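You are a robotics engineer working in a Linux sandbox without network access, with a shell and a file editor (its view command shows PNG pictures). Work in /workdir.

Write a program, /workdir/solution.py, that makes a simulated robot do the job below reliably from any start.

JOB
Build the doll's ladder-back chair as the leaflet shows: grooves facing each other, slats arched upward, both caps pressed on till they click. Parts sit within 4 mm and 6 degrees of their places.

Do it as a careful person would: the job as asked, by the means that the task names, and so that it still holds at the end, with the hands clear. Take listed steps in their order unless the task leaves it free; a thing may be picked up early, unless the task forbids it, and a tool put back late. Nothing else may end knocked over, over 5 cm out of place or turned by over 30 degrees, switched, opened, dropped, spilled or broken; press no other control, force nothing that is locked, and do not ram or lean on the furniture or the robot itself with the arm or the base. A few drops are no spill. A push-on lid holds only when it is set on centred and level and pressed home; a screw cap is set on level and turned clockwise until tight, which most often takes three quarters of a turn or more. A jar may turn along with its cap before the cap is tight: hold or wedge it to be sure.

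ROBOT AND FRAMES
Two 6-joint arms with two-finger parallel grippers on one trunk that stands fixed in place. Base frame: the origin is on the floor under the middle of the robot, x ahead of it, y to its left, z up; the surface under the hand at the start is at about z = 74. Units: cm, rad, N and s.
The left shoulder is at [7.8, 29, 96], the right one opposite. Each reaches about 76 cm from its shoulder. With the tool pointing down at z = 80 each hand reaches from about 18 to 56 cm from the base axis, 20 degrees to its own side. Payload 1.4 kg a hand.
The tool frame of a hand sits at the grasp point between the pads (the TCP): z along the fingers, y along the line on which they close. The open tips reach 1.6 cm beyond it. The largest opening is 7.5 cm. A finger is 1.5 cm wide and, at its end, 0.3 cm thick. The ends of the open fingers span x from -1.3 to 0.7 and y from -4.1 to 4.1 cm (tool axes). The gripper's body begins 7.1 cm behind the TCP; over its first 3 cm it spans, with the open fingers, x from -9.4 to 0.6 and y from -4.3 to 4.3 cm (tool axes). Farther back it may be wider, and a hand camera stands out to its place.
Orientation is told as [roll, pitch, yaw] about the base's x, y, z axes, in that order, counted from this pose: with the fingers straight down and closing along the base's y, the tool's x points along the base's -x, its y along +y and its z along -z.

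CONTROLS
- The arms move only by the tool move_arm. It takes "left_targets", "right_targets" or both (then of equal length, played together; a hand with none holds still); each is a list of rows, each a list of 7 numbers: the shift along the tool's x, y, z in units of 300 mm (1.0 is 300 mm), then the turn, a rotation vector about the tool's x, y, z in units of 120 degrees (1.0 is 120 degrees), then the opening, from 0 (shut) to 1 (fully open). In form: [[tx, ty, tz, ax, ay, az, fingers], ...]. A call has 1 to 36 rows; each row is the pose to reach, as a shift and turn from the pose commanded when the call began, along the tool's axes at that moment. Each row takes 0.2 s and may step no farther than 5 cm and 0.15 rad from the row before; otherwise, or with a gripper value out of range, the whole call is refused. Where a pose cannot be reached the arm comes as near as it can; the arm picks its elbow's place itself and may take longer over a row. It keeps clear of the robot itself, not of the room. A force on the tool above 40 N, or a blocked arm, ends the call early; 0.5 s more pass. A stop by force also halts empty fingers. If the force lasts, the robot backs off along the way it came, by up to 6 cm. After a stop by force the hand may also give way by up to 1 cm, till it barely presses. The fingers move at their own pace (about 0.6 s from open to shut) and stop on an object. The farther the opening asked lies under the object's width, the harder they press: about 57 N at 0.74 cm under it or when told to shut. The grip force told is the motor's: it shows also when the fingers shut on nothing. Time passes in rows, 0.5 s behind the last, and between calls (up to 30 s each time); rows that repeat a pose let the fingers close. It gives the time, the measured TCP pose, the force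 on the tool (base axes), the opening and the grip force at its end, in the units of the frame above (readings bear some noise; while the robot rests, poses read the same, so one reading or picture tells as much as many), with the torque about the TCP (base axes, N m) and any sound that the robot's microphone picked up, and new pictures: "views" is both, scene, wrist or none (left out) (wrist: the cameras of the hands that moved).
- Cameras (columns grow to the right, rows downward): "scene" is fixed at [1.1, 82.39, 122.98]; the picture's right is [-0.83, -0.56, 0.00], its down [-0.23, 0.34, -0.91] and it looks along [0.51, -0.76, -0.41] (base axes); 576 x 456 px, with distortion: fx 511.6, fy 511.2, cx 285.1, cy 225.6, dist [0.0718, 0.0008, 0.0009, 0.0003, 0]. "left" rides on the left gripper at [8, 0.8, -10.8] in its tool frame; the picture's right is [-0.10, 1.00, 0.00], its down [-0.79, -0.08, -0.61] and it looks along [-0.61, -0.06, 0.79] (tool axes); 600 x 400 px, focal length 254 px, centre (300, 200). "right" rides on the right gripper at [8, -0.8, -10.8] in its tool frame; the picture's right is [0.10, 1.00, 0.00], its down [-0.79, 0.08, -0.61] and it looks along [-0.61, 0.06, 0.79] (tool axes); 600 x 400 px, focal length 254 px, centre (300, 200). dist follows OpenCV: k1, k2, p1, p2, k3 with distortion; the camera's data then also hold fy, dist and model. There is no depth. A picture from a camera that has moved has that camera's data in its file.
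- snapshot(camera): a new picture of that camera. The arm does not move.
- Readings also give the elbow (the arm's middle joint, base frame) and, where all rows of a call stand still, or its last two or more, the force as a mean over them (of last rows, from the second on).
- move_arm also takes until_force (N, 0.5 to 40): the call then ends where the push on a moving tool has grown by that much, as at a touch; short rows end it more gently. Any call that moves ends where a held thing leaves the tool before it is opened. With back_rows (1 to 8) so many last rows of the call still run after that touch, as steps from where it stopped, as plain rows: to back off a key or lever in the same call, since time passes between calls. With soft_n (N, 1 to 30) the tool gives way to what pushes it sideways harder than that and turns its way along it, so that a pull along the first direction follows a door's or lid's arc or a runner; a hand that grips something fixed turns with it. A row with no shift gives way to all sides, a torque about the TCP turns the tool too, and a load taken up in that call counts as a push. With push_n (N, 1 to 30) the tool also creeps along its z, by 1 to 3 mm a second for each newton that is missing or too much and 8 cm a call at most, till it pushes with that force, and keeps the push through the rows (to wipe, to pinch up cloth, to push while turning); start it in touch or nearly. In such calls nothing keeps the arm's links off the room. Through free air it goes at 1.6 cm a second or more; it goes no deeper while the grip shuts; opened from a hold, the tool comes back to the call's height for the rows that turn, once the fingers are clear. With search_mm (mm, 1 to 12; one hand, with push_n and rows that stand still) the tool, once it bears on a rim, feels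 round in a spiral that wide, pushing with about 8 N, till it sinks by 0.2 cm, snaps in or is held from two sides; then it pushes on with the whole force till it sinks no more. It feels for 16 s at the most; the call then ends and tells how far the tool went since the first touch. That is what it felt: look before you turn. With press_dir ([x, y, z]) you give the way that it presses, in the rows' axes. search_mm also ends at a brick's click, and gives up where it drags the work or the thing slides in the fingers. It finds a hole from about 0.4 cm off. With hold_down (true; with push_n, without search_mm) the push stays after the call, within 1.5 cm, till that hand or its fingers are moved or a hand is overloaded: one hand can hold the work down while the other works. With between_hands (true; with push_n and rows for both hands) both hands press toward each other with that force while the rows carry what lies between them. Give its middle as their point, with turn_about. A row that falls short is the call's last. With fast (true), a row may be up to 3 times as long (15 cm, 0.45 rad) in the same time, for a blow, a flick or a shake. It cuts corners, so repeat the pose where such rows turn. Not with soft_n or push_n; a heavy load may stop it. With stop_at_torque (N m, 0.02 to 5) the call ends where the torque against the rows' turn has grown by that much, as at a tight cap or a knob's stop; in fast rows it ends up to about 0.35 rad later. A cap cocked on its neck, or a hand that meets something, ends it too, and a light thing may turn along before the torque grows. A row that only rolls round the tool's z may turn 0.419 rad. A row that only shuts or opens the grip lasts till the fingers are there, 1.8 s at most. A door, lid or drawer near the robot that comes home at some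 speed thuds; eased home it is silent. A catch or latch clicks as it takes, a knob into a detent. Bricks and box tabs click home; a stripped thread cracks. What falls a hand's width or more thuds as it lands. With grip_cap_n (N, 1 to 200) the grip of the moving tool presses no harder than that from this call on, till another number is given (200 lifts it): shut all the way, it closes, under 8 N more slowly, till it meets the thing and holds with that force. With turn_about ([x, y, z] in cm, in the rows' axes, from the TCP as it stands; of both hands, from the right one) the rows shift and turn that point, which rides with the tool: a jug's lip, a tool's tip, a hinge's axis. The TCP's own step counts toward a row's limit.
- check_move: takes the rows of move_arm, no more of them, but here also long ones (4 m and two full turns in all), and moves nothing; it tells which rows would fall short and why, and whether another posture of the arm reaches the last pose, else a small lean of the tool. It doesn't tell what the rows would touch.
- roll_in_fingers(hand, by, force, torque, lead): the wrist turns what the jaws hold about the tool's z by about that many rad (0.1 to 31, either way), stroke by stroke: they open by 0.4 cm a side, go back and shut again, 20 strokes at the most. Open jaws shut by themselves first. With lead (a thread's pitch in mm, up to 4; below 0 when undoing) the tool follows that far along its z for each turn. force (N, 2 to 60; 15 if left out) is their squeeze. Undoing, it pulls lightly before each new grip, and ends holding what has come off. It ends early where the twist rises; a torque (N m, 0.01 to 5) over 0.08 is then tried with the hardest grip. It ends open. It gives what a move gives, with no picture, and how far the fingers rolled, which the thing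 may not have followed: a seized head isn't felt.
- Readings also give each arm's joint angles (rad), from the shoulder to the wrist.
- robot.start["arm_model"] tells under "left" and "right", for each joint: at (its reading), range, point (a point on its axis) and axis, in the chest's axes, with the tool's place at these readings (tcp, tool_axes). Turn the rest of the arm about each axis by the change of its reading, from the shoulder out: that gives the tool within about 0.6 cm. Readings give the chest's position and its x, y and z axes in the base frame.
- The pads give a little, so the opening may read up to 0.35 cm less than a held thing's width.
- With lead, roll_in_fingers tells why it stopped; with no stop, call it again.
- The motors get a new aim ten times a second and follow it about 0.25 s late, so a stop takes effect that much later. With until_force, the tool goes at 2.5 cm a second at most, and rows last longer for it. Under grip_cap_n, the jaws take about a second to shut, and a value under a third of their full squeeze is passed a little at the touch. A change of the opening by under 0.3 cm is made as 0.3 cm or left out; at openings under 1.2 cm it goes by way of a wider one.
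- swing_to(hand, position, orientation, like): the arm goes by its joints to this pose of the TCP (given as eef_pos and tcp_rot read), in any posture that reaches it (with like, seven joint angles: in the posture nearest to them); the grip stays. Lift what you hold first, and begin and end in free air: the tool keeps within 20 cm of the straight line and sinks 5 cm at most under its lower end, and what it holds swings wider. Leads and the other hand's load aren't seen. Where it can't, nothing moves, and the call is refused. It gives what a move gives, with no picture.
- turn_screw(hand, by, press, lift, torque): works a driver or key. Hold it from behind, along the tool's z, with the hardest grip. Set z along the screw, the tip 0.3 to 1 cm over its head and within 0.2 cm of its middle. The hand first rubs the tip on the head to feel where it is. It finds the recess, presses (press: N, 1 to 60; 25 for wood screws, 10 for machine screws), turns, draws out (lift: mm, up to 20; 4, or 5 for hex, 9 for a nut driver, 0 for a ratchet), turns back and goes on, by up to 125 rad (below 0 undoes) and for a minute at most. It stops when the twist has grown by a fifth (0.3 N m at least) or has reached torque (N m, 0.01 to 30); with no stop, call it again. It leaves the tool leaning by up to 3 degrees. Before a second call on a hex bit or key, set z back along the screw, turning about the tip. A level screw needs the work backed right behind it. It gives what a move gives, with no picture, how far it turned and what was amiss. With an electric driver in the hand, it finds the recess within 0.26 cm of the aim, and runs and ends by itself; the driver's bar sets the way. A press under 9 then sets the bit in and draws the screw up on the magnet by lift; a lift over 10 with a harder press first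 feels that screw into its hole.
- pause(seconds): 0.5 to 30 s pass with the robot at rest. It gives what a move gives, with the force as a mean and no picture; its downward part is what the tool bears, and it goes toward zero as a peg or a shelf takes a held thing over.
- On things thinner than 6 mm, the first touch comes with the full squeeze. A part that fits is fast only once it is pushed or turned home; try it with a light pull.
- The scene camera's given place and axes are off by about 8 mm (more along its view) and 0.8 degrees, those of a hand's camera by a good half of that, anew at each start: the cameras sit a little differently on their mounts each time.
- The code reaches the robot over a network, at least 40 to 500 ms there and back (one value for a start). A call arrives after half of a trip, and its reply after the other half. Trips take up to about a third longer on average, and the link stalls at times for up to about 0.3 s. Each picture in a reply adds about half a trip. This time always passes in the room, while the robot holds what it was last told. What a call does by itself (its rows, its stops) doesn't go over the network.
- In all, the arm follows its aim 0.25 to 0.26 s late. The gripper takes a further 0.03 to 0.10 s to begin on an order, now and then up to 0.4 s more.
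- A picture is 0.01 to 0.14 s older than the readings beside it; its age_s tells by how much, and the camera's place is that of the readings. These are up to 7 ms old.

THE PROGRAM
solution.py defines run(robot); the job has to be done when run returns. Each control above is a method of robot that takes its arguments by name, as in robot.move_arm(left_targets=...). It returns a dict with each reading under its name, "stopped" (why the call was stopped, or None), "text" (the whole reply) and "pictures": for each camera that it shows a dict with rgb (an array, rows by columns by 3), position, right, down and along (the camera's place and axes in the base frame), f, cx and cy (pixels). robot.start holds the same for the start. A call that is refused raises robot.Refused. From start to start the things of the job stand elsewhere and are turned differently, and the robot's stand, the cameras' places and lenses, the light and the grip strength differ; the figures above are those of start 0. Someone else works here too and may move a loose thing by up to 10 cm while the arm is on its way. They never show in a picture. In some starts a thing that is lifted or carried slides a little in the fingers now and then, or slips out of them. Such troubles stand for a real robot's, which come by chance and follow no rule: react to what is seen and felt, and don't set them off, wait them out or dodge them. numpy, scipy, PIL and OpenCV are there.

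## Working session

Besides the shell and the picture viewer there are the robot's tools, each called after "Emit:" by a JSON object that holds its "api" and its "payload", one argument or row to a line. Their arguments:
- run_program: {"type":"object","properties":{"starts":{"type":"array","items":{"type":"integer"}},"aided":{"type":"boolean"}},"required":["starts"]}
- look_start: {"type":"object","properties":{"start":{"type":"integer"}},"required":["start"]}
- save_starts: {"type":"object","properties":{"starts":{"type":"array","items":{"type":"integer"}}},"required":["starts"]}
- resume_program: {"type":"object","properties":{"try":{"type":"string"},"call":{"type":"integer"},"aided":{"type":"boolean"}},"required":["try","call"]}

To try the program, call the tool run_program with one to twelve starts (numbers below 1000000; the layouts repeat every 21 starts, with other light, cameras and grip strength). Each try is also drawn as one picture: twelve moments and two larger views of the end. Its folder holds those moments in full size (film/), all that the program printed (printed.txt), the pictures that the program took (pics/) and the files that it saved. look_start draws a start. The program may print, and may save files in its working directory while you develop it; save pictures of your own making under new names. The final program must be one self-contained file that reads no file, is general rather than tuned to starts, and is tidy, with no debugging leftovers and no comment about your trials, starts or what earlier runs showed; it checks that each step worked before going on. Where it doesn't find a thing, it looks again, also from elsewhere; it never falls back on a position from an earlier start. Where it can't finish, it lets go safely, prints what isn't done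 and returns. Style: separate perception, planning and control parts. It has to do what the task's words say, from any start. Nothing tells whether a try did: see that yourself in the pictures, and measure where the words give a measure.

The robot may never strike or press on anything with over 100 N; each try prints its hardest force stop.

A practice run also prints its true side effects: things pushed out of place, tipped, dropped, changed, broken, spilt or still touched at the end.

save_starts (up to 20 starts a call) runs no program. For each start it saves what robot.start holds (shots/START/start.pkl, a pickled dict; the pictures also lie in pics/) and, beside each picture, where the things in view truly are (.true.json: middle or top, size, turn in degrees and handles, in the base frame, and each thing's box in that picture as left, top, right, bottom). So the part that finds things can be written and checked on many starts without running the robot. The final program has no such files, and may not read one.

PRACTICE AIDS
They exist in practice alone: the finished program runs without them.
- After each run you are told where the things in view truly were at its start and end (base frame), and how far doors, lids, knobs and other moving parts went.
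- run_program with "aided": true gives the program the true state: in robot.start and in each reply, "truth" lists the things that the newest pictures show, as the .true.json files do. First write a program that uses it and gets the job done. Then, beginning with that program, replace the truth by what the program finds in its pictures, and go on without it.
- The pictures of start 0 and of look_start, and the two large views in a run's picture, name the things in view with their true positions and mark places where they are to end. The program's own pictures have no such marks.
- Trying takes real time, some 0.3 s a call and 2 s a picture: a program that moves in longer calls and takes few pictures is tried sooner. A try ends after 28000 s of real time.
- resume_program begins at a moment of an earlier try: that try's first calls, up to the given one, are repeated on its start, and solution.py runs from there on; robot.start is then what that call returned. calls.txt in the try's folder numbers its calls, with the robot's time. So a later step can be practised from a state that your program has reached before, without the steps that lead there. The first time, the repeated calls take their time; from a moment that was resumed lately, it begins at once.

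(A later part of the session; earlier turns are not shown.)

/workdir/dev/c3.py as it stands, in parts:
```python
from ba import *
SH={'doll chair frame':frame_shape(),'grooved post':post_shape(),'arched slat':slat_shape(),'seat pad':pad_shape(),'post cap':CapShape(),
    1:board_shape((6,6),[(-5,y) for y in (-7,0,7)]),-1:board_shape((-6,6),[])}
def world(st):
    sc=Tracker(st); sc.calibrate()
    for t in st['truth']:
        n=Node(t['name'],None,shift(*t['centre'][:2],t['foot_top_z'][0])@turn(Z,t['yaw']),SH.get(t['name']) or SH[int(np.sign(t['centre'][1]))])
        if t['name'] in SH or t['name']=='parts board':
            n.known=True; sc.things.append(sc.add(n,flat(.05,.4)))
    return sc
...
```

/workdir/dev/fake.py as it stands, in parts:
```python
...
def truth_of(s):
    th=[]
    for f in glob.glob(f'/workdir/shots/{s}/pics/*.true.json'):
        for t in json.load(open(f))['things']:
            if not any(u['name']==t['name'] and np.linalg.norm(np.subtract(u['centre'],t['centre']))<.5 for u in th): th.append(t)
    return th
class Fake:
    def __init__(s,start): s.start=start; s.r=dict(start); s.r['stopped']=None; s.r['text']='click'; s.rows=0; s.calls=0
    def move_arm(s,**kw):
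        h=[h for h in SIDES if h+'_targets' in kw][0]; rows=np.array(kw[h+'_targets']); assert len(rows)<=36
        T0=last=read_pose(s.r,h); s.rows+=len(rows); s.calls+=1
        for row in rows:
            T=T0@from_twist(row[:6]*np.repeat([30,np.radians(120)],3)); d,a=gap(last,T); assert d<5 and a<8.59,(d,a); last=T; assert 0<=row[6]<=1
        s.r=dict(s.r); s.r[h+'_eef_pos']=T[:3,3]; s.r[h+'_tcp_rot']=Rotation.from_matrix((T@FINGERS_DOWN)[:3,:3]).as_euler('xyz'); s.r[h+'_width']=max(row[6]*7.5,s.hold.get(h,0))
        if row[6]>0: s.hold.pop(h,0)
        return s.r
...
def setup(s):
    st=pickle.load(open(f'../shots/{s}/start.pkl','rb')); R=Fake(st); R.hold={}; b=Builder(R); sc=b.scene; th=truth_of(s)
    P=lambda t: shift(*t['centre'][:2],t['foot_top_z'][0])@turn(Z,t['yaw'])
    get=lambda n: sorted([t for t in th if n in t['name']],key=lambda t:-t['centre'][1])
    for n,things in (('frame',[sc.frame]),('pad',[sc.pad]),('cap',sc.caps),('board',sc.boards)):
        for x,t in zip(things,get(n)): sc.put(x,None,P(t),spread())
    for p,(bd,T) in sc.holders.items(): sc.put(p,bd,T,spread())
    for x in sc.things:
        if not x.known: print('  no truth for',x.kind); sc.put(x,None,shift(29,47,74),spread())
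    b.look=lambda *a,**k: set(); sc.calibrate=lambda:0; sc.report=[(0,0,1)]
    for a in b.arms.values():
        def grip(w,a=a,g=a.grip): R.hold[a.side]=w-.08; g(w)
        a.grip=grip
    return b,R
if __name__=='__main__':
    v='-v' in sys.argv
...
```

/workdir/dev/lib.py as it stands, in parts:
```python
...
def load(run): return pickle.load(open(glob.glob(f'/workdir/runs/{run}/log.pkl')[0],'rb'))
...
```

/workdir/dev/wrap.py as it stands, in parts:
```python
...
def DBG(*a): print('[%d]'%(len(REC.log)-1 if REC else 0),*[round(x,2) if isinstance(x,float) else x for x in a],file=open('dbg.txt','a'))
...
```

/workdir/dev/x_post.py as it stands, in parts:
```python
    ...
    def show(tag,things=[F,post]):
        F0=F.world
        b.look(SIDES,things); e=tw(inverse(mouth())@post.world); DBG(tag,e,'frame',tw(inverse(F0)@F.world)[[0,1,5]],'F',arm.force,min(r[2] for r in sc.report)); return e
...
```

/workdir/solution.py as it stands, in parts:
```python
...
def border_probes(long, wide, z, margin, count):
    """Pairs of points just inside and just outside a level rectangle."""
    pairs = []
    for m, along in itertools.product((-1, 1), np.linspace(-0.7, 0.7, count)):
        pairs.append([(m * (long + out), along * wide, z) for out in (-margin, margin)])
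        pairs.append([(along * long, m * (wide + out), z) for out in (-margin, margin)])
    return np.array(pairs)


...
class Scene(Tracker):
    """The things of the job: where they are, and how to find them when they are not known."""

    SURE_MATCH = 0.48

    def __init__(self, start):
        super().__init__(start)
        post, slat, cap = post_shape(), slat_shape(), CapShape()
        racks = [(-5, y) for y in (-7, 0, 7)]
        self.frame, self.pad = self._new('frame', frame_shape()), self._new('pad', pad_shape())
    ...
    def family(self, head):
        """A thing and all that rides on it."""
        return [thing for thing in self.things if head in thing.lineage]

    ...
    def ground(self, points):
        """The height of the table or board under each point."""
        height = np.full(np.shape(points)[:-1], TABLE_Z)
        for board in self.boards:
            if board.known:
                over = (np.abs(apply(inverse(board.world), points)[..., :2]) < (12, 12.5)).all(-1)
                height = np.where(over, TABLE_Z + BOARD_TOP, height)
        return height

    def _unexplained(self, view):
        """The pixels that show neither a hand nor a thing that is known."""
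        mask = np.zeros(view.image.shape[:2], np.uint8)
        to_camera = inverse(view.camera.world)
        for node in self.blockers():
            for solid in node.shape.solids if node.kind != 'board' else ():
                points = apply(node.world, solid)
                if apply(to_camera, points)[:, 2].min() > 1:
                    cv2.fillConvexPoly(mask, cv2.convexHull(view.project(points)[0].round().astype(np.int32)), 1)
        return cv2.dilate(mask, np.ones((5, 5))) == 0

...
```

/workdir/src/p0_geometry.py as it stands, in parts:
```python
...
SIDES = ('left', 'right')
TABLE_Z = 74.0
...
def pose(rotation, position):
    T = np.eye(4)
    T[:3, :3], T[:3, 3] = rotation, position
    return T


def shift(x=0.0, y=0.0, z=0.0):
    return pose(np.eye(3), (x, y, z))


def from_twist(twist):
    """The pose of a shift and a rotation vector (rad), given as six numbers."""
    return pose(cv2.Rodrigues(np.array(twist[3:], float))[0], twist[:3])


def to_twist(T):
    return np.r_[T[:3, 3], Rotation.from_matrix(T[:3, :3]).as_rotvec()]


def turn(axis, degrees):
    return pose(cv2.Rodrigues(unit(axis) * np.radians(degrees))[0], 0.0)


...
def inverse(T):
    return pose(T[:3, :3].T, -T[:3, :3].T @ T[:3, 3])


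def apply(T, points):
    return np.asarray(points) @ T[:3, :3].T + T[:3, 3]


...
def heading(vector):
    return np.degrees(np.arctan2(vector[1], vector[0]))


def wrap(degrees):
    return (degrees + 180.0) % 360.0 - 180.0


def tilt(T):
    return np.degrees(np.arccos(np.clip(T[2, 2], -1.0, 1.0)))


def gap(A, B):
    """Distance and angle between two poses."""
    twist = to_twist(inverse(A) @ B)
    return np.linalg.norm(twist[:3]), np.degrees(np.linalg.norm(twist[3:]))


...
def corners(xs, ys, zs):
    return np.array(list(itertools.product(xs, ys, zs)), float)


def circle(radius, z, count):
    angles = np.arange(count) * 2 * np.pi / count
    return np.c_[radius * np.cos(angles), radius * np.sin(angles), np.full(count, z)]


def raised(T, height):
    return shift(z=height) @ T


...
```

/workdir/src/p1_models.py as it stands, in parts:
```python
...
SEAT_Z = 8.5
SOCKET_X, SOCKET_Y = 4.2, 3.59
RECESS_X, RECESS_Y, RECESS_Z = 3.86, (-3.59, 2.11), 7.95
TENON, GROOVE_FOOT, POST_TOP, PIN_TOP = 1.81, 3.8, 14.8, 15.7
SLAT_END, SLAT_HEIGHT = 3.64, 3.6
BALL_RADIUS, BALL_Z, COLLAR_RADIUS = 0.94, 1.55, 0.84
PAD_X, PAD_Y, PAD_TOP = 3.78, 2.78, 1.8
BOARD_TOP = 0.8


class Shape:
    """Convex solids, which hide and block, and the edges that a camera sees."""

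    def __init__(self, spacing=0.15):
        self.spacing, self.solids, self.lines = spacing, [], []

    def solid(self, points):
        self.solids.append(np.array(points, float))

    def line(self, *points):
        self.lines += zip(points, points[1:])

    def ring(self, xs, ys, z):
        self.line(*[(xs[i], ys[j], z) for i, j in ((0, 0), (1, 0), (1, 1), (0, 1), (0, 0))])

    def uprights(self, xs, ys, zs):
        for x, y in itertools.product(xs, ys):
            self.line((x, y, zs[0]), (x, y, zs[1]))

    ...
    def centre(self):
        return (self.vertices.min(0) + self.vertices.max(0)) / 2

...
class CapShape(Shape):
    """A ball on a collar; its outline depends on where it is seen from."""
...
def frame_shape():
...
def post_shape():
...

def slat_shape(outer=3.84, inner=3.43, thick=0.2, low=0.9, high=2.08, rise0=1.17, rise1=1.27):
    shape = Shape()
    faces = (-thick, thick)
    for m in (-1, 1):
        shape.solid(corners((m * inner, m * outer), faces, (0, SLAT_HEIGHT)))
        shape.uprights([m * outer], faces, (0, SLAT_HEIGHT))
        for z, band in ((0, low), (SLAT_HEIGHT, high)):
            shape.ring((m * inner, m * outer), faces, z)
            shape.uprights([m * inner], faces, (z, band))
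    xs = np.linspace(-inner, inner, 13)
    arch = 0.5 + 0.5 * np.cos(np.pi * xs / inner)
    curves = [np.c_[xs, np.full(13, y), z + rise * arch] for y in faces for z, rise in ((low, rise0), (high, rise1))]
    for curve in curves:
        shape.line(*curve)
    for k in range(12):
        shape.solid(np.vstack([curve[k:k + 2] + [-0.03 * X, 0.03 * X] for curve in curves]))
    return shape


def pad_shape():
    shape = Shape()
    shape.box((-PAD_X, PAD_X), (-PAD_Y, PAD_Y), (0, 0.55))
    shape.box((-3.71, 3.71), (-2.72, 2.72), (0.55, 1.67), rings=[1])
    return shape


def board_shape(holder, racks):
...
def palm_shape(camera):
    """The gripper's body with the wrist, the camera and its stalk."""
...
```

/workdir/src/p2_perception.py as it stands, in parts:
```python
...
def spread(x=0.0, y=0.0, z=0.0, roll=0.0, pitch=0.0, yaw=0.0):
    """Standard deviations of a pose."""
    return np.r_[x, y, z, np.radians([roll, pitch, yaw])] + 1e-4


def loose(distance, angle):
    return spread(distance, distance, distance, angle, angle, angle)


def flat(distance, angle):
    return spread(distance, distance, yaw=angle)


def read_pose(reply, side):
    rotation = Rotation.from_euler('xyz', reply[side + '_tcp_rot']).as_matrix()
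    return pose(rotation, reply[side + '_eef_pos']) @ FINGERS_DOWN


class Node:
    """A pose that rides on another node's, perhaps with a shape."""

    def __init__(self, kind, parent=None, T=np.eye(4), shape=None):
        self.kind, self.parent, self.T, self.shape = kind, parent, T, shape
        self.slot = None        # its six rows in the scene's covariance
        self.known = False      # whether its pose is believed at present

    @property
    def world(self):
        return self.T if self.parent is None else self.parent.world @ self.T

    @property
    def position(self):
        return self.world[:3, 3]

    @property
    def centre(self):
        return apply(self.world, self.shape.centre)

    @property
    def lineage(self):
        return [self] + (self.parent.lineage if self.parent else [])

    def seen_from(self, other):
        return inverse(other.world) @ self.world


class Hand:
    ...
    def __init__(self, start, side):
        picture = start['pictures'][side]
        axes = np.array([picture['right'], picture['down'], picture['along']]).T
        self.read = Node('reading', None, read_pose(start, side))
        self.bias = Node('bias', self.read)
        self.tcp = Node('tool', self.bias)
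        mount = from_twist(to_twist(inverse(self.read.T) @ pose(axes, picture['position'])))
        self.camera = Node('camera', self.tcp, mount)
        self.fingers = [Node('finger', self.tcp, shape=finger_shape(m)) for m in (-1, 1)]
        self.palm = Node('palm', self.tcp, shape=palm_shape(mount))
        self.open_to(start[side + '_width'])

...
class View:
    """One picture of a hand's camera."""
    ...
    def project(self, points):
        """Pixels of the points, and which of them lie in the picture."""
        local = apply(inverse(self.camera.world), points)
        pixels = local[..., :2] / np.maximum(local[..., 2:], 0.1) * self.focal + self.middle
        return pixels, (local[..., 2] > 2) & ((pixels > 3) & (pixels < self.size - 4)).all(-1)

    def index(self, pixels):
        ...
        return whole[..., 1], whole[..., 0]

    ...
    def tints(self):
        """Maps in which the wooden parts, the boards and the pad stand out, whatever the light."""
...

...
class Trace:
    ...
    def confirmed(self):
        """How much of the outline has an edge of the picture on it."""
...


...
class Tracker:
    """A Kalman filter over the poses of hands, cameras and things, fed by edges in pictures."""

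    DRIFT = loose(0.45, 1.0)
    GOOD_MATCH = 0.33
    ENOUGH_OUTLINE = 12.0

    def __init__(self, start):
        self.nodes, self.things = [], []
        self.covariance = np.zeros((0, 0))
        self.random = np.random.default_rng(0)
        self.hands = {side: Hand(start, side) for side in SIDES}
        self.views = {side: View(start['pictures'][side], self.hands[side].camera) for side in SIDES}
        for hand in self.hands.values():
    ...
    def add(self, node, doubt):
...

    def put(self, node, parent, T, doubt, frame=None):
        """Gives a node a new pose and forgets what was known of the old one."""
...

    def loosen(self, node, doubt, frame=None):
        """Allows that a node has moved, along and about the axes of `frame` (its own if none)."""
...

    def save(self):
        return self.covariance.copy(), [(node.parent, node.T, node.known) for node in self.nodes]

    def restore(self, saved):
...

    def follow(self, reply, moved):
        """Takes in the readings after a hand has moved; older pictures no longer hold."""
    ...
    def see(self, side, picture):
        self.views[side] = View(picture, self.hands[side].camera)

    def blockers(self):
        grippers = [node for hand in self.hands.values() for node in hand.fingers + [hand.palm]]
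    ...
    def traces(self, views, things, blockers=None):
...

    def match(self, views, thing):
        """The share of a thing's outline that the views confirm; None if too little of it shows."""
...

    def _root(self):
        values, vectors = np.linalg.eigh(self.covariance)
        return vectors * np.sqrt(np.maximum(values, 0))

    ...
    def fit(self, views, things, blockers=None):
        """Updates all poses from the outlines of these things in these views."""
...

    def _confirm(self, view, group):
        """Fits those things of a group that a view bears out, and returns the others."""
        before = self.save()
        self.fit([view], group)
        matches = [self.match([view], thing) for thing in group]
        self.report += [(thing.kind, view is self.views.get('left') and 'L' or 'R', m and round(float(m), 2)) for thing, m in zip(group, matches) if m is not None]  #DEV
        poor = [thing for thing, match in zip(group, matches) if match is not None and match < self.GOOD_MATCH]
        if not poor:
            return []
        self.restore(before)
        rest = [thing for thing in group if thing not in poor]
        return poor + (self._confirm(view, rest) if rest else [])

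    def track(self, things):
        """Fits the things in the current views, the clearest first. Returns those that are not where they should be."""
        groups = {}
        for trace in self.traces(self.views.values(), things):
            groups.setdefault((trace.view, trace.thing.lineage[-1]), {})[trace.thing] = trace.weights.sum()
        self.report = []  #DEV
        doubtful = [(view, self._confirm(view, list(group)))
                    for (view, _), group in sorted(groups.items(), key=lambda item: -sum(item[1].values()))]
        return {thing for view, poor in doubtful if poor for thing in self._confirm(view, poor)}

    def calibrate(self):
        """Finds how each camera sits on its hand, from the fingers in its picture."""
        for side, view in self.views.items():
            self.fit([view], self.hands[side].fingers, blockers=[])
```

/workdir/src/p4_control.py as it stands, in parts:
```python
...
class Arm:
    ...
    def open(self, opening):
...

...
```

```bash
cd /workdir && cp -r src src_v1 && python - <<'E'
import re
p='src/p2_perception.py'; s=open(p).read()
s=s.replace('''class Node:
    """A pose that rides''','''def camera_pose(picture):
    axes = np.array([picture['right'], picture['down'], picture['along']]).T
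    return from_twist(to_twist(pose(axes, picture['position'])))


class Node:
    """A pose that rides''')
s=s.replace('''        picture = start['pictures'][side]
        axes = np.array([picture['right'], picture['down'], picture['along']]).T
        self.read = Node('reading', None, read_pose(start, side))
''','''        self.read = Node('reading', None, read_pose(start, side))
''')
s=s.replace('''        mount = from_twist(to_twist(inverse(self.read.T) @ pose(axes, picture['position'])))
        self.camera = Node('camera', self.tcp, mount)
''','''        self.mount = inverse(self.read.T) @ camera_pose(start['pictures'][side])
        self.camera = Node('camera', self.tcp, self.mount)
''').replace("shape=palm_shape(mount))","shape=palm_shape(self.mount))")
s=s.replace('''    @property
    def lineage(self):''','''    @property
    def vertices(self):
        return apply(self.world, self.shape.vertices)

    @property
    def lineage(self):''')
s=s.replace('''    def seen_from(self, other):''','''    @property
    def held(self):
        return any(node.kind == 'tool' for node in self.lineage)

    def seen_from(self, other):''')
s=s.replace('''    GOOD_MATCH = 0.33
''','''    IN_HAND = spread(0.15, 0.05, 0.15, 0.7, 2.5, 0.7)
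    FAIR_MATCH, SURE_MATCH = 0.33, 0.5
''')
s=s.replace('''    def save(self):''','''    def jolt(self, thing, hard=1.0):
        """Allows that a thing has moved in the ways that its hold leaves open."""
        if thing.parent is None:
            self.loosen(thing, hard * flat(0.3, 2.5), shift(*thing.centre))
        elif thing.parent.kind == 'tool':
            self.loosen(thing, hard * self.IN_HAND / 2, thing.parent.world)
        else:
            self.loosen(thing, min(hard, 1.0) * loose(0.02, 0.6))

    def save(self):''')
s=s.replace('''        self.views[side] = View(picture, self.hands[side].camera)

    def blockers''','''        hand = self.hands[side]
        hand.read.T = camera_pose(picture) @ inverse(hand.mount)
        self.views[side] = View(picture, hand.camera)

    def blockers''')
s=s.replace('''    def _root(self):''','''    def evidence(self, views, things):
        """Grows with the outline that the views confirm and shrinks with the outline that they don't."""
        return sum(trace.confirmed() - 0.4 * trace.weights.sum() for trace in self.traces(views, things))

    def _root(self):''')
a=s.index('    def _confirm(self'); b=s.index('    def track(self')
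s=s[:a]+'''    def _attempt(self, view, group, surprise):
        """Fits a group, allowing for so much unforeseen motion. Gives the matches of those things that show."""
        self.loosen(view.camera.parent, surprise / 3 * self.DRIFT)
        for thing in {node for member in group for node in member.lineage if node.shape}:
            self.jolt(thing, surprise)
        self.fit([view], group)
        matches = {thing: self.match([view], thing) for thing in group}
        return {thing: match for thing, match in matches.items() if match is not None}

    def _confirm(self, view, group, surprises=()):
        """Fits those things of a group that a view bears out, and returns the others."""
        before = self.save()
        matches, best = self._attempt(view, group, 0), self.save()
        for surprise in surprises:
            worst, evidence = min(matches.values(), default=1.0), self.evidence([view], group)
            if worst < self.SURE_MATCH:
                self.restore(before)
                wider = self._attempt(view, group, surprise)
                if min(wider.values(), default=0.0) > max(self.SURE_MATCH, worst + 0.1) and self.evidence([view], group) > evidence:
                    DBG('surprise', surprise, [(t.kind, round(matches.get(t, 0), 2), round(m, 2)) for t, m in wider.items()])
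                    matches, best = wider, self.save()
                self.restore(best)
        self.report += [(thing.kind[:2], view is self.views.get('left') and 'L' or 'R', round(float(m), 2)) for thing, m in matches.items()]  #DEV
        poor = [thing for thing, match in matches.items() if match < self.FAIR_MATCH]
        if not poor:
            return []
        self.restore(before)
        rest = [thing for thing in group if thing not in poor]
        return poor + (self._confirm(view, rest, surprises) if rest else [])

'''+s[b:]
a=s.index('        doubtful = [(view'); b=s.index('    def calibrate')
s=s[:a]+'''        return {thing for (view, _), group in sorted(groups.items(), key=lambda item: -sum(item[1].values()))
                for thing in self._confirm(view, list(group), (3, 6))}

'''+s[b:]
open(p,'w').write(s)
E
grep -h -E "hover|DOWN|placed|astray" runs/011_start10/dbg.txt | cut -c1-230 | tail -32
```

```text
[92] hover [-0.02  0.22  0.76] [-0.28 -0.22  0.28] 0.71
[95] hover [0.14 0.29 0.87] [-0.59 -0.91  0.23] 0.69
[98] hover [0.1  0.13 0.83] [-0.48  0.27  0.23] 0.7
[101] DOWN [0.1  0.12 0.04] [-0.8  0.4  3.8] 0.68
[104] hover [0.2  0.1  0.56] [-0.15 -1.44 -0.35] 0.68
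[107] DOWN [ 0.15  0.03 -0.53] [-1.   0.  -0.4] 0.66
[122] placed [ 0.   -0.01  0.02  0.18 -0.04 -0.66] [('frame', 'R', 0.69), ('post', 'R', 0.79), ('post', 'R', 0.77), ('slat', 'R', 0.58), ('slat', 'R', 0.62), ('slat', 'R', 0.68), ('board', 'R', 0.65), ('frame', 'L', 0.86), ('post'
[143] hover [-0.    0.11  0.56] [0.13 0.16 0.17] 0.74
[146] DOWN [ 0.05  0.03 -0.52] [ 2.08 -1.68  0.81] 0.74
[149] DOWN [ 0.15  0.05 -0.19] [ 1.29 -1.65  1.04] 0.74
[152] hover [0.19 0.   0.66] [-0.07 -0.37 -0.04] 0.74
[155] DOWN [ 0.    0.02 -0.62] [ 1.36 -1.54  0.75] 0.72
[158] DOWN [-0.02 -0.   -0.1 ] [ 0.91 -0.79  0.93] 0.74
[161] hover [0.12 0.04 0.5 ] [ 0.28  0.15 -0.26] 0.7
[164] DOWN [ 0.04  0.05 -0.86] [ 1.73 -2.    0.79] 0.73
[167] DOWN [ 0.14 -0.01  0.13] [ 0.58 -0.66  0.72] 0.73
[170] hover [ 0.25 -0.13  0.61] [0.03 0.08 0.04] 0.74
[173] hover [-0.01  0.03  0.47] [ 0.4  -0.31 -0.28] 0.73
[176] DOWN [ 0.04  0.05 -0.76] [ 1.65 -1.71  0.71] 0.72
[179] DOWN [ 0.02 -0.03 -0.38] [ 1.32 -1.4   0.72] 0.74
[187] placed [-0.  0.  0. -0. -0. -0.] [('slat', 'R', 0.63), ('slat', 'R', 0.64), ('board', 'R', 0.6), ('post', 'R', 0.79), ('post', 'R', 0.68), ('frame', 'L', 0.84), ('post', 'L', 0.82), ('post', 'L', 0.84), ('board', 'L', 0.83),
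[211] hover [-0.12 -0.04  0.15] [ 0.15  0.24 -0.07] 0.72
[214] DOWN [-0.08 -0.09 -0.55] [ 1.5  -2.07  1.04] 0.72
[217] DOWN [-0.08 -0.02 -0.34] [ 0.96 -1.56  0.71] 0.73
[225] placed [ 0.04  0.01  0.    0.38 -0.13  0.09] [('post', 'R', 0.78), ('post', 'R', 0.73), ('slat', 'R', 0.72), ('frame', 'L', 0.84), ('post', 'L', 0.83), ('post', 'L', 0.86), ('slat', 'L', 0.65), ('slat', 'R', 0.59), ('board',
[245] hover [-0.03 -0.15  0.42] [-0.05  0.18  0.21] 0.65
[248] DOWN [ 0.08  0.02 -0.44] [ 1.23 -1.73  0.6 ] 0.65
[251] DOWN [-0.02 -0.04 -0.33] [ 1.09 -1.46  0.6 ] 0.64
[259] placed [ 0.04  0.02  0.02  0.22 -0.1  -0.11] [('post', 'R', 0.71), ('post', 'R', 0.68), ('slat', 'R', 0.71), ('slat', 'R', 0.71), ('frame', 'L', 0.86), ('post', 'L', 0.82), ('post', 'L', 0.8), ('slat', 'L', 0.8), ('slat', 'L
[279] hover [-0.14 -0.01  0.35] [-0.1   0.1  -0.09] 0.48
[282] DOWN [ 0.01 -0.03 -0.34] [ 0.61 -0.74  0.41] 0.59
[305] placed [ 0.02  0.   14.94  0.17  0.65 -0.  ] [('frame', 'L', 0.81), ('post', 'L', 0.69), ('post', 'L', 0.84), ('slat', 'L', 0.62), ('cap', 'L', 0.76), ('post', 'R', 0.65), ('post', 'R', 0.6), ('slat', 'R', 0.67), ('cap', 'R'
```

```bash
cd /workdir && python - <<'E'
p='src/p2_perception.py'; s=open(p).read()
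a=s.index('    def _confirm(self'); b=s.index('    def calibrate')
s=s[:a]+'''    def _confirm(self, view, group):
        """Fits those things of a group that a view bears out, and gives the matches of all that show."""
        before = self.save()
        matches, best = self._attempt(view, group, 0), self.save()
        for surprise in (3, 6):
            worst = min(matches.values(), default=1.0)
            if worst < self.SURE_MATCH:
                evidence = self.evidence([view], group)
                self.restore(before)
                wider = self._attempt(view, group, surprise)
                if min(wider.values(), default=0.0) > max(self.SURE_MATCH, worst + 0.1) and self.evidence([view], group) > evidence:
                    DBG('surprise', surprise, [(t.kind, round(matches.get(t, 0), 2), round(m, 2)) for t, m in wider.items()])
                    matches, best = wider, self.save()
                self.restore(best)
        self.report += [thing.kind[:2] + (view is self.views.get('left') and 'L' or 'R') + '%02d' % (100 * m) for thing, m in matches.items()]  #DEV
        rest = [thing for thing in group if matches.get(thing, 1.0) >= self.FAIR_MATCH]
        if len(rest) < len(group):
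            self.restore(before)
            matches.update(self._confirm(view, rest) if rest else {})
        return matches

    def track(self, things):
        """Fits the things in the current views, the clearest first. Returns those that are not where they should be."""
        groups, matches = {}, {}
        for trace in self.traces(self.views.values(), things):
            groups.setdefault((trace.view, trace.thing.lineage[-1]), {})[trace.thing] = trace.weights.sum()
        self.report = []  #DEV
        for (view, _), group in sorted(groups.items(), key=lambda item: -sum(item[1].values())):
            for thing, match in self._confirm(view, list(group)).items():
                matches.setdefault(thing, []).append(match)
        return {thing for thing, found in matches.items() if min(found) < self.FAIR_MATCH and max(found) < self.SURE_MATCH}

'''+s[b:]
open(p,'w').write(s)

p='src/p1_models.py'; s=open(p).read()
a=s.index('def slat_shape'); b=s.index('def pad_shape')
s=s[:a]+'''def slat_band(x):
    """The heights of the lower and upper edge of a slat's arched band."""
    arch = 0.5 + 0.5 * np.cos(np.pi * x / BAND_END)
    return np.array([0.9 + 1.17 * arch, 2.08 + 1.27 * arch])


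def slat_shape():
    shape = Shape()
    faces, outer = (-0.2, 0.2), 3.84
    for m in (-1, 1):
        shape.solid(corners((m * BAND_END, m * outer), faces, (0, SLAT_HEIGHT)))
        shape.uprights([m * outer], faces, (0, SLAT_HEIGHT))
        for z, band in zip((0, SLAT_HEIGHT), slat_band(BAND_END)):
            shape.ring((m * BAND_END, m * outer), faces, z)
            shape.uprights([m * BAND_END], faces, (z, band))
    xs = np.linspace(-BAND_END, BAND_END, 13)
    curves = [np.c_[xs, np.full(13, y), zs] for y in faces for zs in slat_band(xs)]
    for curve in curves:
        shape.line(*curve)
    for k in range(12):
        shape.solid(np.vstack([curve[k:k + 2] + [-0.03 * X, 0.03 * X] for curve in curves]))
    return shape


'''+s[b:]
s=s.replace("SLAT_END, SLAT_HEIGHT = 3.64, 3.6","SLAT_END, BAND_END, SLAT_HEIGHT = 3.64, 3.43, 3.6").replace("PAD_X, PAD_Y, PAD_TOP = 3.78, 2.78, 1.8","PAD_X, PAD_Y = 3.78, 2.78")
s=s.replace('''BOARD_TOP = 0.8

''','''BOARD_TOP = 0.8

# Where the parts belong: posts, slats and pad in the frame, a cap on its post.
SOCKETS = [shift(m * SOCKET_X, SOCKET_Y, SEAT_Z - TENON) @ turn(Z, 90 + 90 * m) for m in (-1, 1)]
GROOVES_TOP = shift(0, SOCKET_Y, SEAT_Z - TENON + POST_TOP)
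RUNGS = [shift(0, SOCKET_Y, SEAT_Z - TENON + GROOVE_FOOT + level * SLAT_HEIGHT) for level in range(3)]
SEAT = shift(0, np.mean(RECESS_Y), RECESS_Z)
ON_PIN = shift(z=POST_TOP)
EITHER_WAY = [turn(Z, 0), turn(Z, 180)]

''')
open(p,'w').write(s)
E
cat > src/p2b_scene.py <<'E'


# One way in which a kind of thing can rest, and how its tint then stands out. `probes` are pairs of points
# inside and outside it, tried at each of `yaws` every `step` cm; `rests` are the poses that look alike to them.
Pattern = namedtuple('Pattern', 'tint probes yaws step rests doubt')


def border_probes(long, wide, z, margin, count):
    """Pairs of points just inside and just outside a level rectangle."""
    pairs = []
    for m, along in itertools.product((-1, 1), np.linspace(-0.7, 0.7, count)):
        pairs.append([(m * (long + out), along * wide, z) for out in (-margin, margin)])
        pairs.append([(along * long, m * (wide + out), z) for out in (-margin, margin)])
    return np.array(pairs)


def strip_probes(middle, aside, beyond):
    """Pairs of points on the middle line of a strip, and beside it or beyond its ends."""
    pairs = [(point, point + m * aside) for point in middle for m in (-1, 1)]
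    return np.array(pairs + [(middle[0], middle[0] - beyond), (middle[-1], middle[-1] + beyond)])


def turned(step, rest=np.eye(4), span=360):
    return [turn(Z, yaw) @ rest for yaw in range(0, span, step)]


def patterns_for(kind):
    askew = spread(0.5, 0.5, 0.4, 7, 7, 7)
    if kind == 'board':
        return [Pattern('board', border_probes(12.25, 12.25, BOARD_TOP, 1.6, 5), range(0, 90, 6), 1.2, turned(90), flat(1, 4))]
    if kind == 'frame':
        return [Pattern('wood', border_probes(4.7, 4.7, SEAT_Z, 1.4, 4), range(0, 90, 15), 1.0, turned(30), flat(1.6, 9))]
    if kind == 'pad':
        return [Pattern('pad', border_probes(PAD_X, PAD_Y, 1.3, 1.0, 3), range(0, 180, 15), 0.8, turned(45, span=180), flat(0.7, 12))]
    if kind == 'cap':
        rests = [np.eye(4)] + turned(45, shift(-1.25, 0, COLLAR_RADIUS) @ turn(Y, 86))
        return [Pattern('wood', np.stack([circle(0.3, 1.2, 10), circle(2.0, 1.2, 10)], 1), [0], 0.4, rests, flat(0.5, 15))]
    if kind == 'post':
        lying = shift(-PIN_TOP / 2, 0, 0.735) @ turn(Y, 90)
        rests = [rest @ roll for rest in turned(180, lying) for roll in turned(90)]
        middle = apply(lying, np.linspace(1.2, 14.3, 8)[:, None] * Z)
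        return [Pattern('wood', strip_probes(middle, 1.9 * Y, 2.5 * X), range(0, 180, 6), 0.6, rests, askew)]
    xs = np.linspace(-3.3, 3.3, 7)
    middle, lying = np.c_[xs, 0 * xs, slat_band(xs).mean(0)], shift(0, -1.8, 0.2) @ turn(X, -90)
    return [Pattern('wood', strip_probes(apply(rest, middle), 1.3 * rest[:3, 2], 1.4 * X), range(0, span, 12), 0.5, [rest], askew)
            for rest, span in ((lying, 360), (np.eye(4), 180))]


class Scene(Tracker):
    """The things of the job: where they are, and how to find them when they are not known."""

    def __init__(self, start):
        super().__init__(start)
        post, slat, cap = post_shape(), slat_shape(), CapShape()
        racks = [(-5, y) for y in (7, 0, -7)]
        self.frame, self.pad = self._new('frame', frame_shape()), self._new('pad', pad_shape())
        self.posts = [self._new('post', post) for _ in range(2)]
        self.slats = [self._new('slat', slat) for _ in racks]
        self.caps = [self._new('cap', cap) for _ in range(2)]
        self.boards = [self._new('board', board_shape((6, 6), racks)), self._new('board', board_shape((-6, 6), []))]
        self.holders = {'post': [(board, shift(x, 6, BOARD_TOP) @ turn(Z, -90)) for board, x in zip(self.boards[::-1], (-6, 6))],
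                        'slat': [(self.boards[0], shift(*rack, BOARD_TOP)) for rack in racks]}
        for part, holder in zip(self.posts + self.slats, self.holders['post'] + self.holders['slat']):
            part.parent, part.T = holder
            self.loosen(part, spread(0.04, 0.04, 0.03, 1 if part.kind == 'slat' else 0.3, 0.3, 0.7))
        self.decoys = []        # places that looked like a part from afar but not from close by

    def _new(self, kind, shape):
        self.things.append(self.add(Node(kind, shape=shape), spread()))
        return self.things[-1]

    def known(self):
        return [thing for thing in self.things if thing.known]

    def family(self, head):
        """A thing and all that rides on it."""
        return [thing for thing in self.things if head in thing.lineage]

    def fitted(self, parts):
        """Those of the parts that are in the chair, the lowest first."""
        return sorted((part for part in parts if self.frame in part.lineage), key=lambda part: part.position[2])

    def forget(self, head):
        for thing in self.family(head):
            thing.known = False
        head.parent, head.T = None, head.world

    def ground(self, points):
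        """The height of the table or board under each point."""
        height = np.full(np.shape(points)[:-1], TABLE_Z)
        for board in self.boards:
            if board.known:
                over = (np.abs(apply(inverse(board.world), points)[..., :2]) < (12, 12.5)).all(-1)
                height = np.where(over, TABLE_Z + BOARD_TOP, height)
        return height

    def vacant(self, part, places):
        """Those of the places (host and pose in it) that no other part of this kind takes up."""
        others = [thing for thing in self.known() if thing.kind == part.kind and thing is not part]
        return [(host, T) for host, T in places
                if host.known and not any(other.parent is host and gap(other.T, T)[0] < 2.5 for other in others)]

    def places(self, part):
        """Where a part may belong in the chair as it stands: pairs of a host and a pose in it."""
        if part.kind == 'post':
            return self.vacant(part, [(self.frame, socket) for socket in SOCKETS])
        if part.kind == 'cap':
            return self.vacant(part, [(post, ON_PIN) for post in self.fitted(self.posts)])
        place = RUNGS[(self.fitted(self.slats) + [part]).index(part)] if part.kind == 'slat' else SEAT
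        return [(self.frame, place @ way) for way in EITHER_WAY]

    def misfit(self, part):
        """How far, and by what angle, a part is from where it belongs."""
        seen = [inverse(host.world @ T) @ part.world for host, T in self.places(part)]
        return min((np.linalg.norm(apply(T, part.shape.centre) - part.shape.centre),
                    tilt(T) if part.kind == 'cap' else gap(T, np.eye(4))[1]) for T in seen if T[0, 0] > 0 or part.kind in ('cap', 'post'))

    def in_grooves(self, slat):
        """The poses at which a slat could have come to rest between the posts."""
        (frame, lowest), doubt = self.places(slat)[0], spread(0.1, 0.1, 0.3, 1, 1.5, 1)
        return [(frame, raised(lowest, height), doubt) for height in np.arange(0, GROOVES_TOP[2, 3] - lowest[2, 3] - 0.4, 0.7)]

    def _niches(self, part):
        """The holders, and the places in the chair, that a lost part could have fallen into."""
        holders = [(host, T @ roll, spread(0.6, 0.15, 0.4, 5, 7, 4)) for host, T in self.vacant(part, self.holders.get(part.kind, []))
                   for roll in turned(90 if part.kind == 'post' else 360)]
        if part.kind == 'slat':
            return holders + (self.in_grooves(part) if len(self.fitted(self.posts)) == 2 and self.frame.known else [])
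        if part.kind in ('post', 'cap', 'pad') and self.frame.known:
            return holders + [(host, T, spread(0.1, 0.1, 0.4, 3, 3, 3)) for host, T in self.places(part)]
        return holders

    def _unexplained(self, view):
        """The pixels that show neither a hand nor a thing that is known."""
        mask = np.zeros(view.image.shape[:2], np.uint8)
        to_camera = inverse(view.camera.world)
        for node in self.blockers():
            for solid in node.shape.solids if node.kind != 'board' else ():
                points = apply(node.world, solid)
                if apply(to_camera, points)[:, 2].min() > 1:
                    cv2.fillConvexPoly(mask, cv2.convexHull(view.project(points)[0].round().astype(np.int32)), 1)
        return cv2.dilate(mask, np.ones((5, 5))) == 0

    def _spots(self, thing, step, within):
        """Points on all that a thing could rest on, up to some distance from where it was last."""
        spots = corners(np.arange(24, 68, step), np.arange(-62, 62, step), [TABLE_Z])
        spots = spots[np.linalg.norm(spots[:, :2] - thing.centre[:2], axis=1) < within]
        spots[:, 2] = self.ground(spots)
        if thing.kind == 'board':
            return spots[spots[:, 2] == TABLE_Z]
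        on_seat = (np.linalg.norm(spots - self.frame.position, axis=1) < 5) & self.frame.known
        return np.vstack([spots, spots[on_seat] + (SEAT_Z + RECESS_Z) / 2 * Z])

    def _sightings(self, view, pattern, spots):
        """The spots at which a pattern stands out in a view, each with how clearly."""
        tint = np.where(self._unexplained(view), view.tints[pattern.tint], np.nan)
        scores = []
        for yaw in pattern.yaws:
            pixels, shown = view.project(spots[:, None, None] + apply(turn(Z, yaw), pattern.probes))
            values = np.where(shown, tint[view.index(pixels)], np.nan)
            contrast = np.tanh(1.5 * (values[..., 0] - values[..., 1]))
            scores.append(np.nansum(contrast, 1) / np.maximum(np.isfinite(contrast).sum(1) + 1, 0.7 * len(pattern.probes)))
        scores, sightings = np.array(scores), []
        while scores.size and scores.max() > 0.3 and len(sightings) < 4:
            k, best = np.unravel_index(scores.argmax(), scores.shape)
            close = np.linalg.norm(spots - spots[best], axis=1) < np.abs(pattern.probes[..., :2]).max()
            middle = spots[close & (scores[k] > 0.95 * scores[k, best])].mean(0)
            sightings.append((scores[k, best], shift(*middle[:2], spots[best, 2]) @ turn(Z, pattern.yaws[k])))
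            scores[:, close] = 0
        return sightings

    def choose(self, thing, options):
        """Fits a thing from each of some supposed places (arguments of `put`) and keeps the best. Gives its match."""
        before, views, family, outcomes = self.save(), list(self.views.values()), self.family(thing), []
        for number, option in enumerate(options):
            self.restore(before)
            self.put(thing, *option)
            for member in family:
                member.known = True
            for view in sorted(views, key=lambda view: np.linalg.norm(view.camera.position - thing.position)):
                self.fit([view], family)
            outcomes.append((self.evidence(views, family), -number, self.save()))
        _, number, state = max(outcomes)
        self.restore(state)
        matches = [self.match([view], member) for view in views for member in family]
        matches = [match for match in matches if match is not None]
        return (np.mean(matches) + min(matches)) / 2 if matches else 0.0, -number

    def _rest_at(self, thing, T, pattern):
        """Tries each way of resting at a place, and again round the best one. Gives the match."""
        match, number = self.choose(thing, [(None, T @ rest, pattern.doubt, T) for rest in pattern.rests])
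        if match > self.FAIR_MATCH / 2:
            T = thing.world @ inverse(pattern.rests[number])
            match, _ = self.choose(thing, [(None, T @ rest, pattern.doubt, T) for rest in pattern.rests])
        return match

    def find(self, thing, within=np.inf):
        """Looks for a forgotten thing in the current views, up to some distance from where it was last."""
        before, outcomes = self.save(), [(self.SURE_MATCH - 0.02, self.save())]
        sightings = [(score, T, pattern) for pattern in patterns_for(thing.kind) for view in self.views.values()
                     for score, T in self._sightings(view, pattern, self._spots(thing, pattern.step, within))]
        for score, T, pattern in [(0, None, None)] + sorted(sightings, key=lambda sighting: -sighting[0])[:6]:
            self.restore(before)
            if pattern:
                match = self._rest_at(thing, T, pattern)
            else:
                match = self.choose(thing, self._niches(thing))[0] if self._niches(thing) else 0.0
            match -= 0.1 * sum(np.linalg.norm(thing.centre - decoy) < 2 for decoy in self.decoys)
            if match > 0.3: DBG('   try', thing.kind, score, match, thing.centre, tilt(thing.world))  #DEV
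            outcomes.append((match, self.save()))
            if match > self.CLEAR_MATCH:
                break
        self.restore(max(outcomes, key=lambda outcome: outcome[0])[1])
        return thing.known
E
sed -i 's/FAIR_MATCH, SURE_MATCH = 0.33, 0.5/FAIR_MATCH, SURE_MATCH, CLEAR_MATCH = 0.33, 0.5, 0.62/' src/p2_perception.py
cat > dev/d1.py <<'E'
from lib import *
import lib
from fake import truth_of
NAME={'frame':'doll chair frame','post':'grooved post','slat':'arched slat','pad':'seat pad','cap':'post cap','board':'parts board'}
def err(t,truth):
    c=[x for x in truth if x['name']==NAME[t.kind]]
    if not c: return 'no truth'
    x=min(c,key=lambda x:np.linalg.norm(t.centre[:2]-x['centre'][:2]))
    dy=wrap(heading(t.world[:3,0])-x['yaw'])
    if t.kind=='pad': dy=wrap(2*dy)/2
    if t.kind=='cap': dy=tilt(t.world)-x['tilt']
    d=np.linalg.norm(t.centre[:2]-x['centre'][:2])
    return '%.1f/%d'%(d,dy)+('!!!' if d>2.5 or abs(dy)>7 else '')
if __name__=='__main__':
  v='-v' in sys.argv; tries=[]
  lib.DBG=(lambda *a: (tries.append(a),v and print(*a)))
  for a in [a for a in sys.argv[1:] if a!='-v']:
    if '_' in a:
        log=load(a); s=int(a.split('start')[1])%21; sc=Scene(log[0]['r']); sc.calibrate()
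        for l in log[1:]:
            if l['name']=='move_arm': sc.follow(l['r'],[h for h in SIDES if h+'_targets' in l['kw']][0])
            else:
                for h,p in l['r']['pictures'].items(): sc.see(h,p)
            if len(sc.views)==2: break
    else: s=int(a); sc=Scene(pickle.load(open(f'../shots/{s}/start.pkl','rb'))); sc.calibrate()
    t0=time.time(); out=[]
    for t in sc.boards+[sc.frame,sc.pad]+sc.caps:
        tries.clear(); ok=sc.find(t)
        out.append('%s %s (%s)'%(t.kind[0],err(t,truth_of(s)) if ok else 'MISS',' '.join('%d'%(100*x[3]) for x in tries)))
    print(a,'%.0fs'%(time.time()-t0),' '.join(out),flush=True)
E
cd dev; export OMP_NUM_THREADS=1 OPENBLAS_NUM_THREADS=1; (python d1.py 010_start{0,1,4,5,7,8} > ../tmp/o1 2>&1 & python d1.py 011_start{2,6,9,10} 3 18 > ../tmp/o2 2>&1; wait); cat ../tmp/o1 ../tmp/o2
```

```text
010_start0 26s b 0.4/0 (66) b 0.3/0 (77) f 0.2/0 (74) p 35.4/72!!! (66) c 0.3/0 (77) c 0.2/0 (77)
010_start1 27s b 0.5/0 (73) b 0.4/0 (75) f 0.8/0 (72) p 0.6/0 (60 68) c 1.0/0 (74) c 0.5/0 (81)
010_start4 26s b 0.4/0 (69) b 0.5/0 (71) f 0.5/0 (67) p 0.6/0 (61 69) c 0.5/0 (72) c 0.9/0 (69)
010_start5 28s b 0.4/0 (65) b 0.1/0 (71) f 0.5/0 (71) p 0.7/0 (61 67) c 0.4/0 (70) c 0.7/0 (74)
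010_start7 48s b 0.3/0 (72) b 0.4/0 (72) f 0.1/0 (73) p 32.8/-42!!! (63) c 0.2/0 (79) c 37.4/86!!! (53 37 42 34 50)
010_start8 26s b 2.2/1 (68) b 1.5/1 (76) f 1.4/2 (71) p 37.9/-36!!! (64) c 0.5/0 (77) c 1.9/0 (74)
011_start2 44s b 0.1/0 (61 61) b 0.4/0 (68) f 0.1/0 (63) p 0.1/2 (54 60 60 38 41 31) c 0.1/0 (70) c 0.7/0 (67)
011_start6 33s b 1.3/1 (71) b 0.7/0 (74) f 1.4/0 (73) p 0.8/1 (55 73) c 0.9/0 (79) c MISS (35 32 35 35 33)
011_start9 31s b 0.4/0 (67) b 0.4/0 (71) f 0.2/0 (71) p 32.8/0!!! (64) c 0.5/0 (76) c 0.9/86!!! (37 70)
011_start10 31s b 0.8/-1 (65) b 0.8/0 (64) f 0.9/0 (66) p 1.0/0 (61 69) c 0.8/0 (71) c 0.9/0 (73)
3 54s b 0.5/0 (58 58) b 0.4/0 (70) f 0.1/0 (52 68) p 0.3/0 (37 60 38 42 56 43) c 0.2/0 (71) c 0.3/0 (62)
18 27s b 1.1/1 (65) b 0.8/0 (69) f 0.3/0 (64) p 0.5/1 (61 65) c 0.2/0 (73) c 0.6/0 (72)
```

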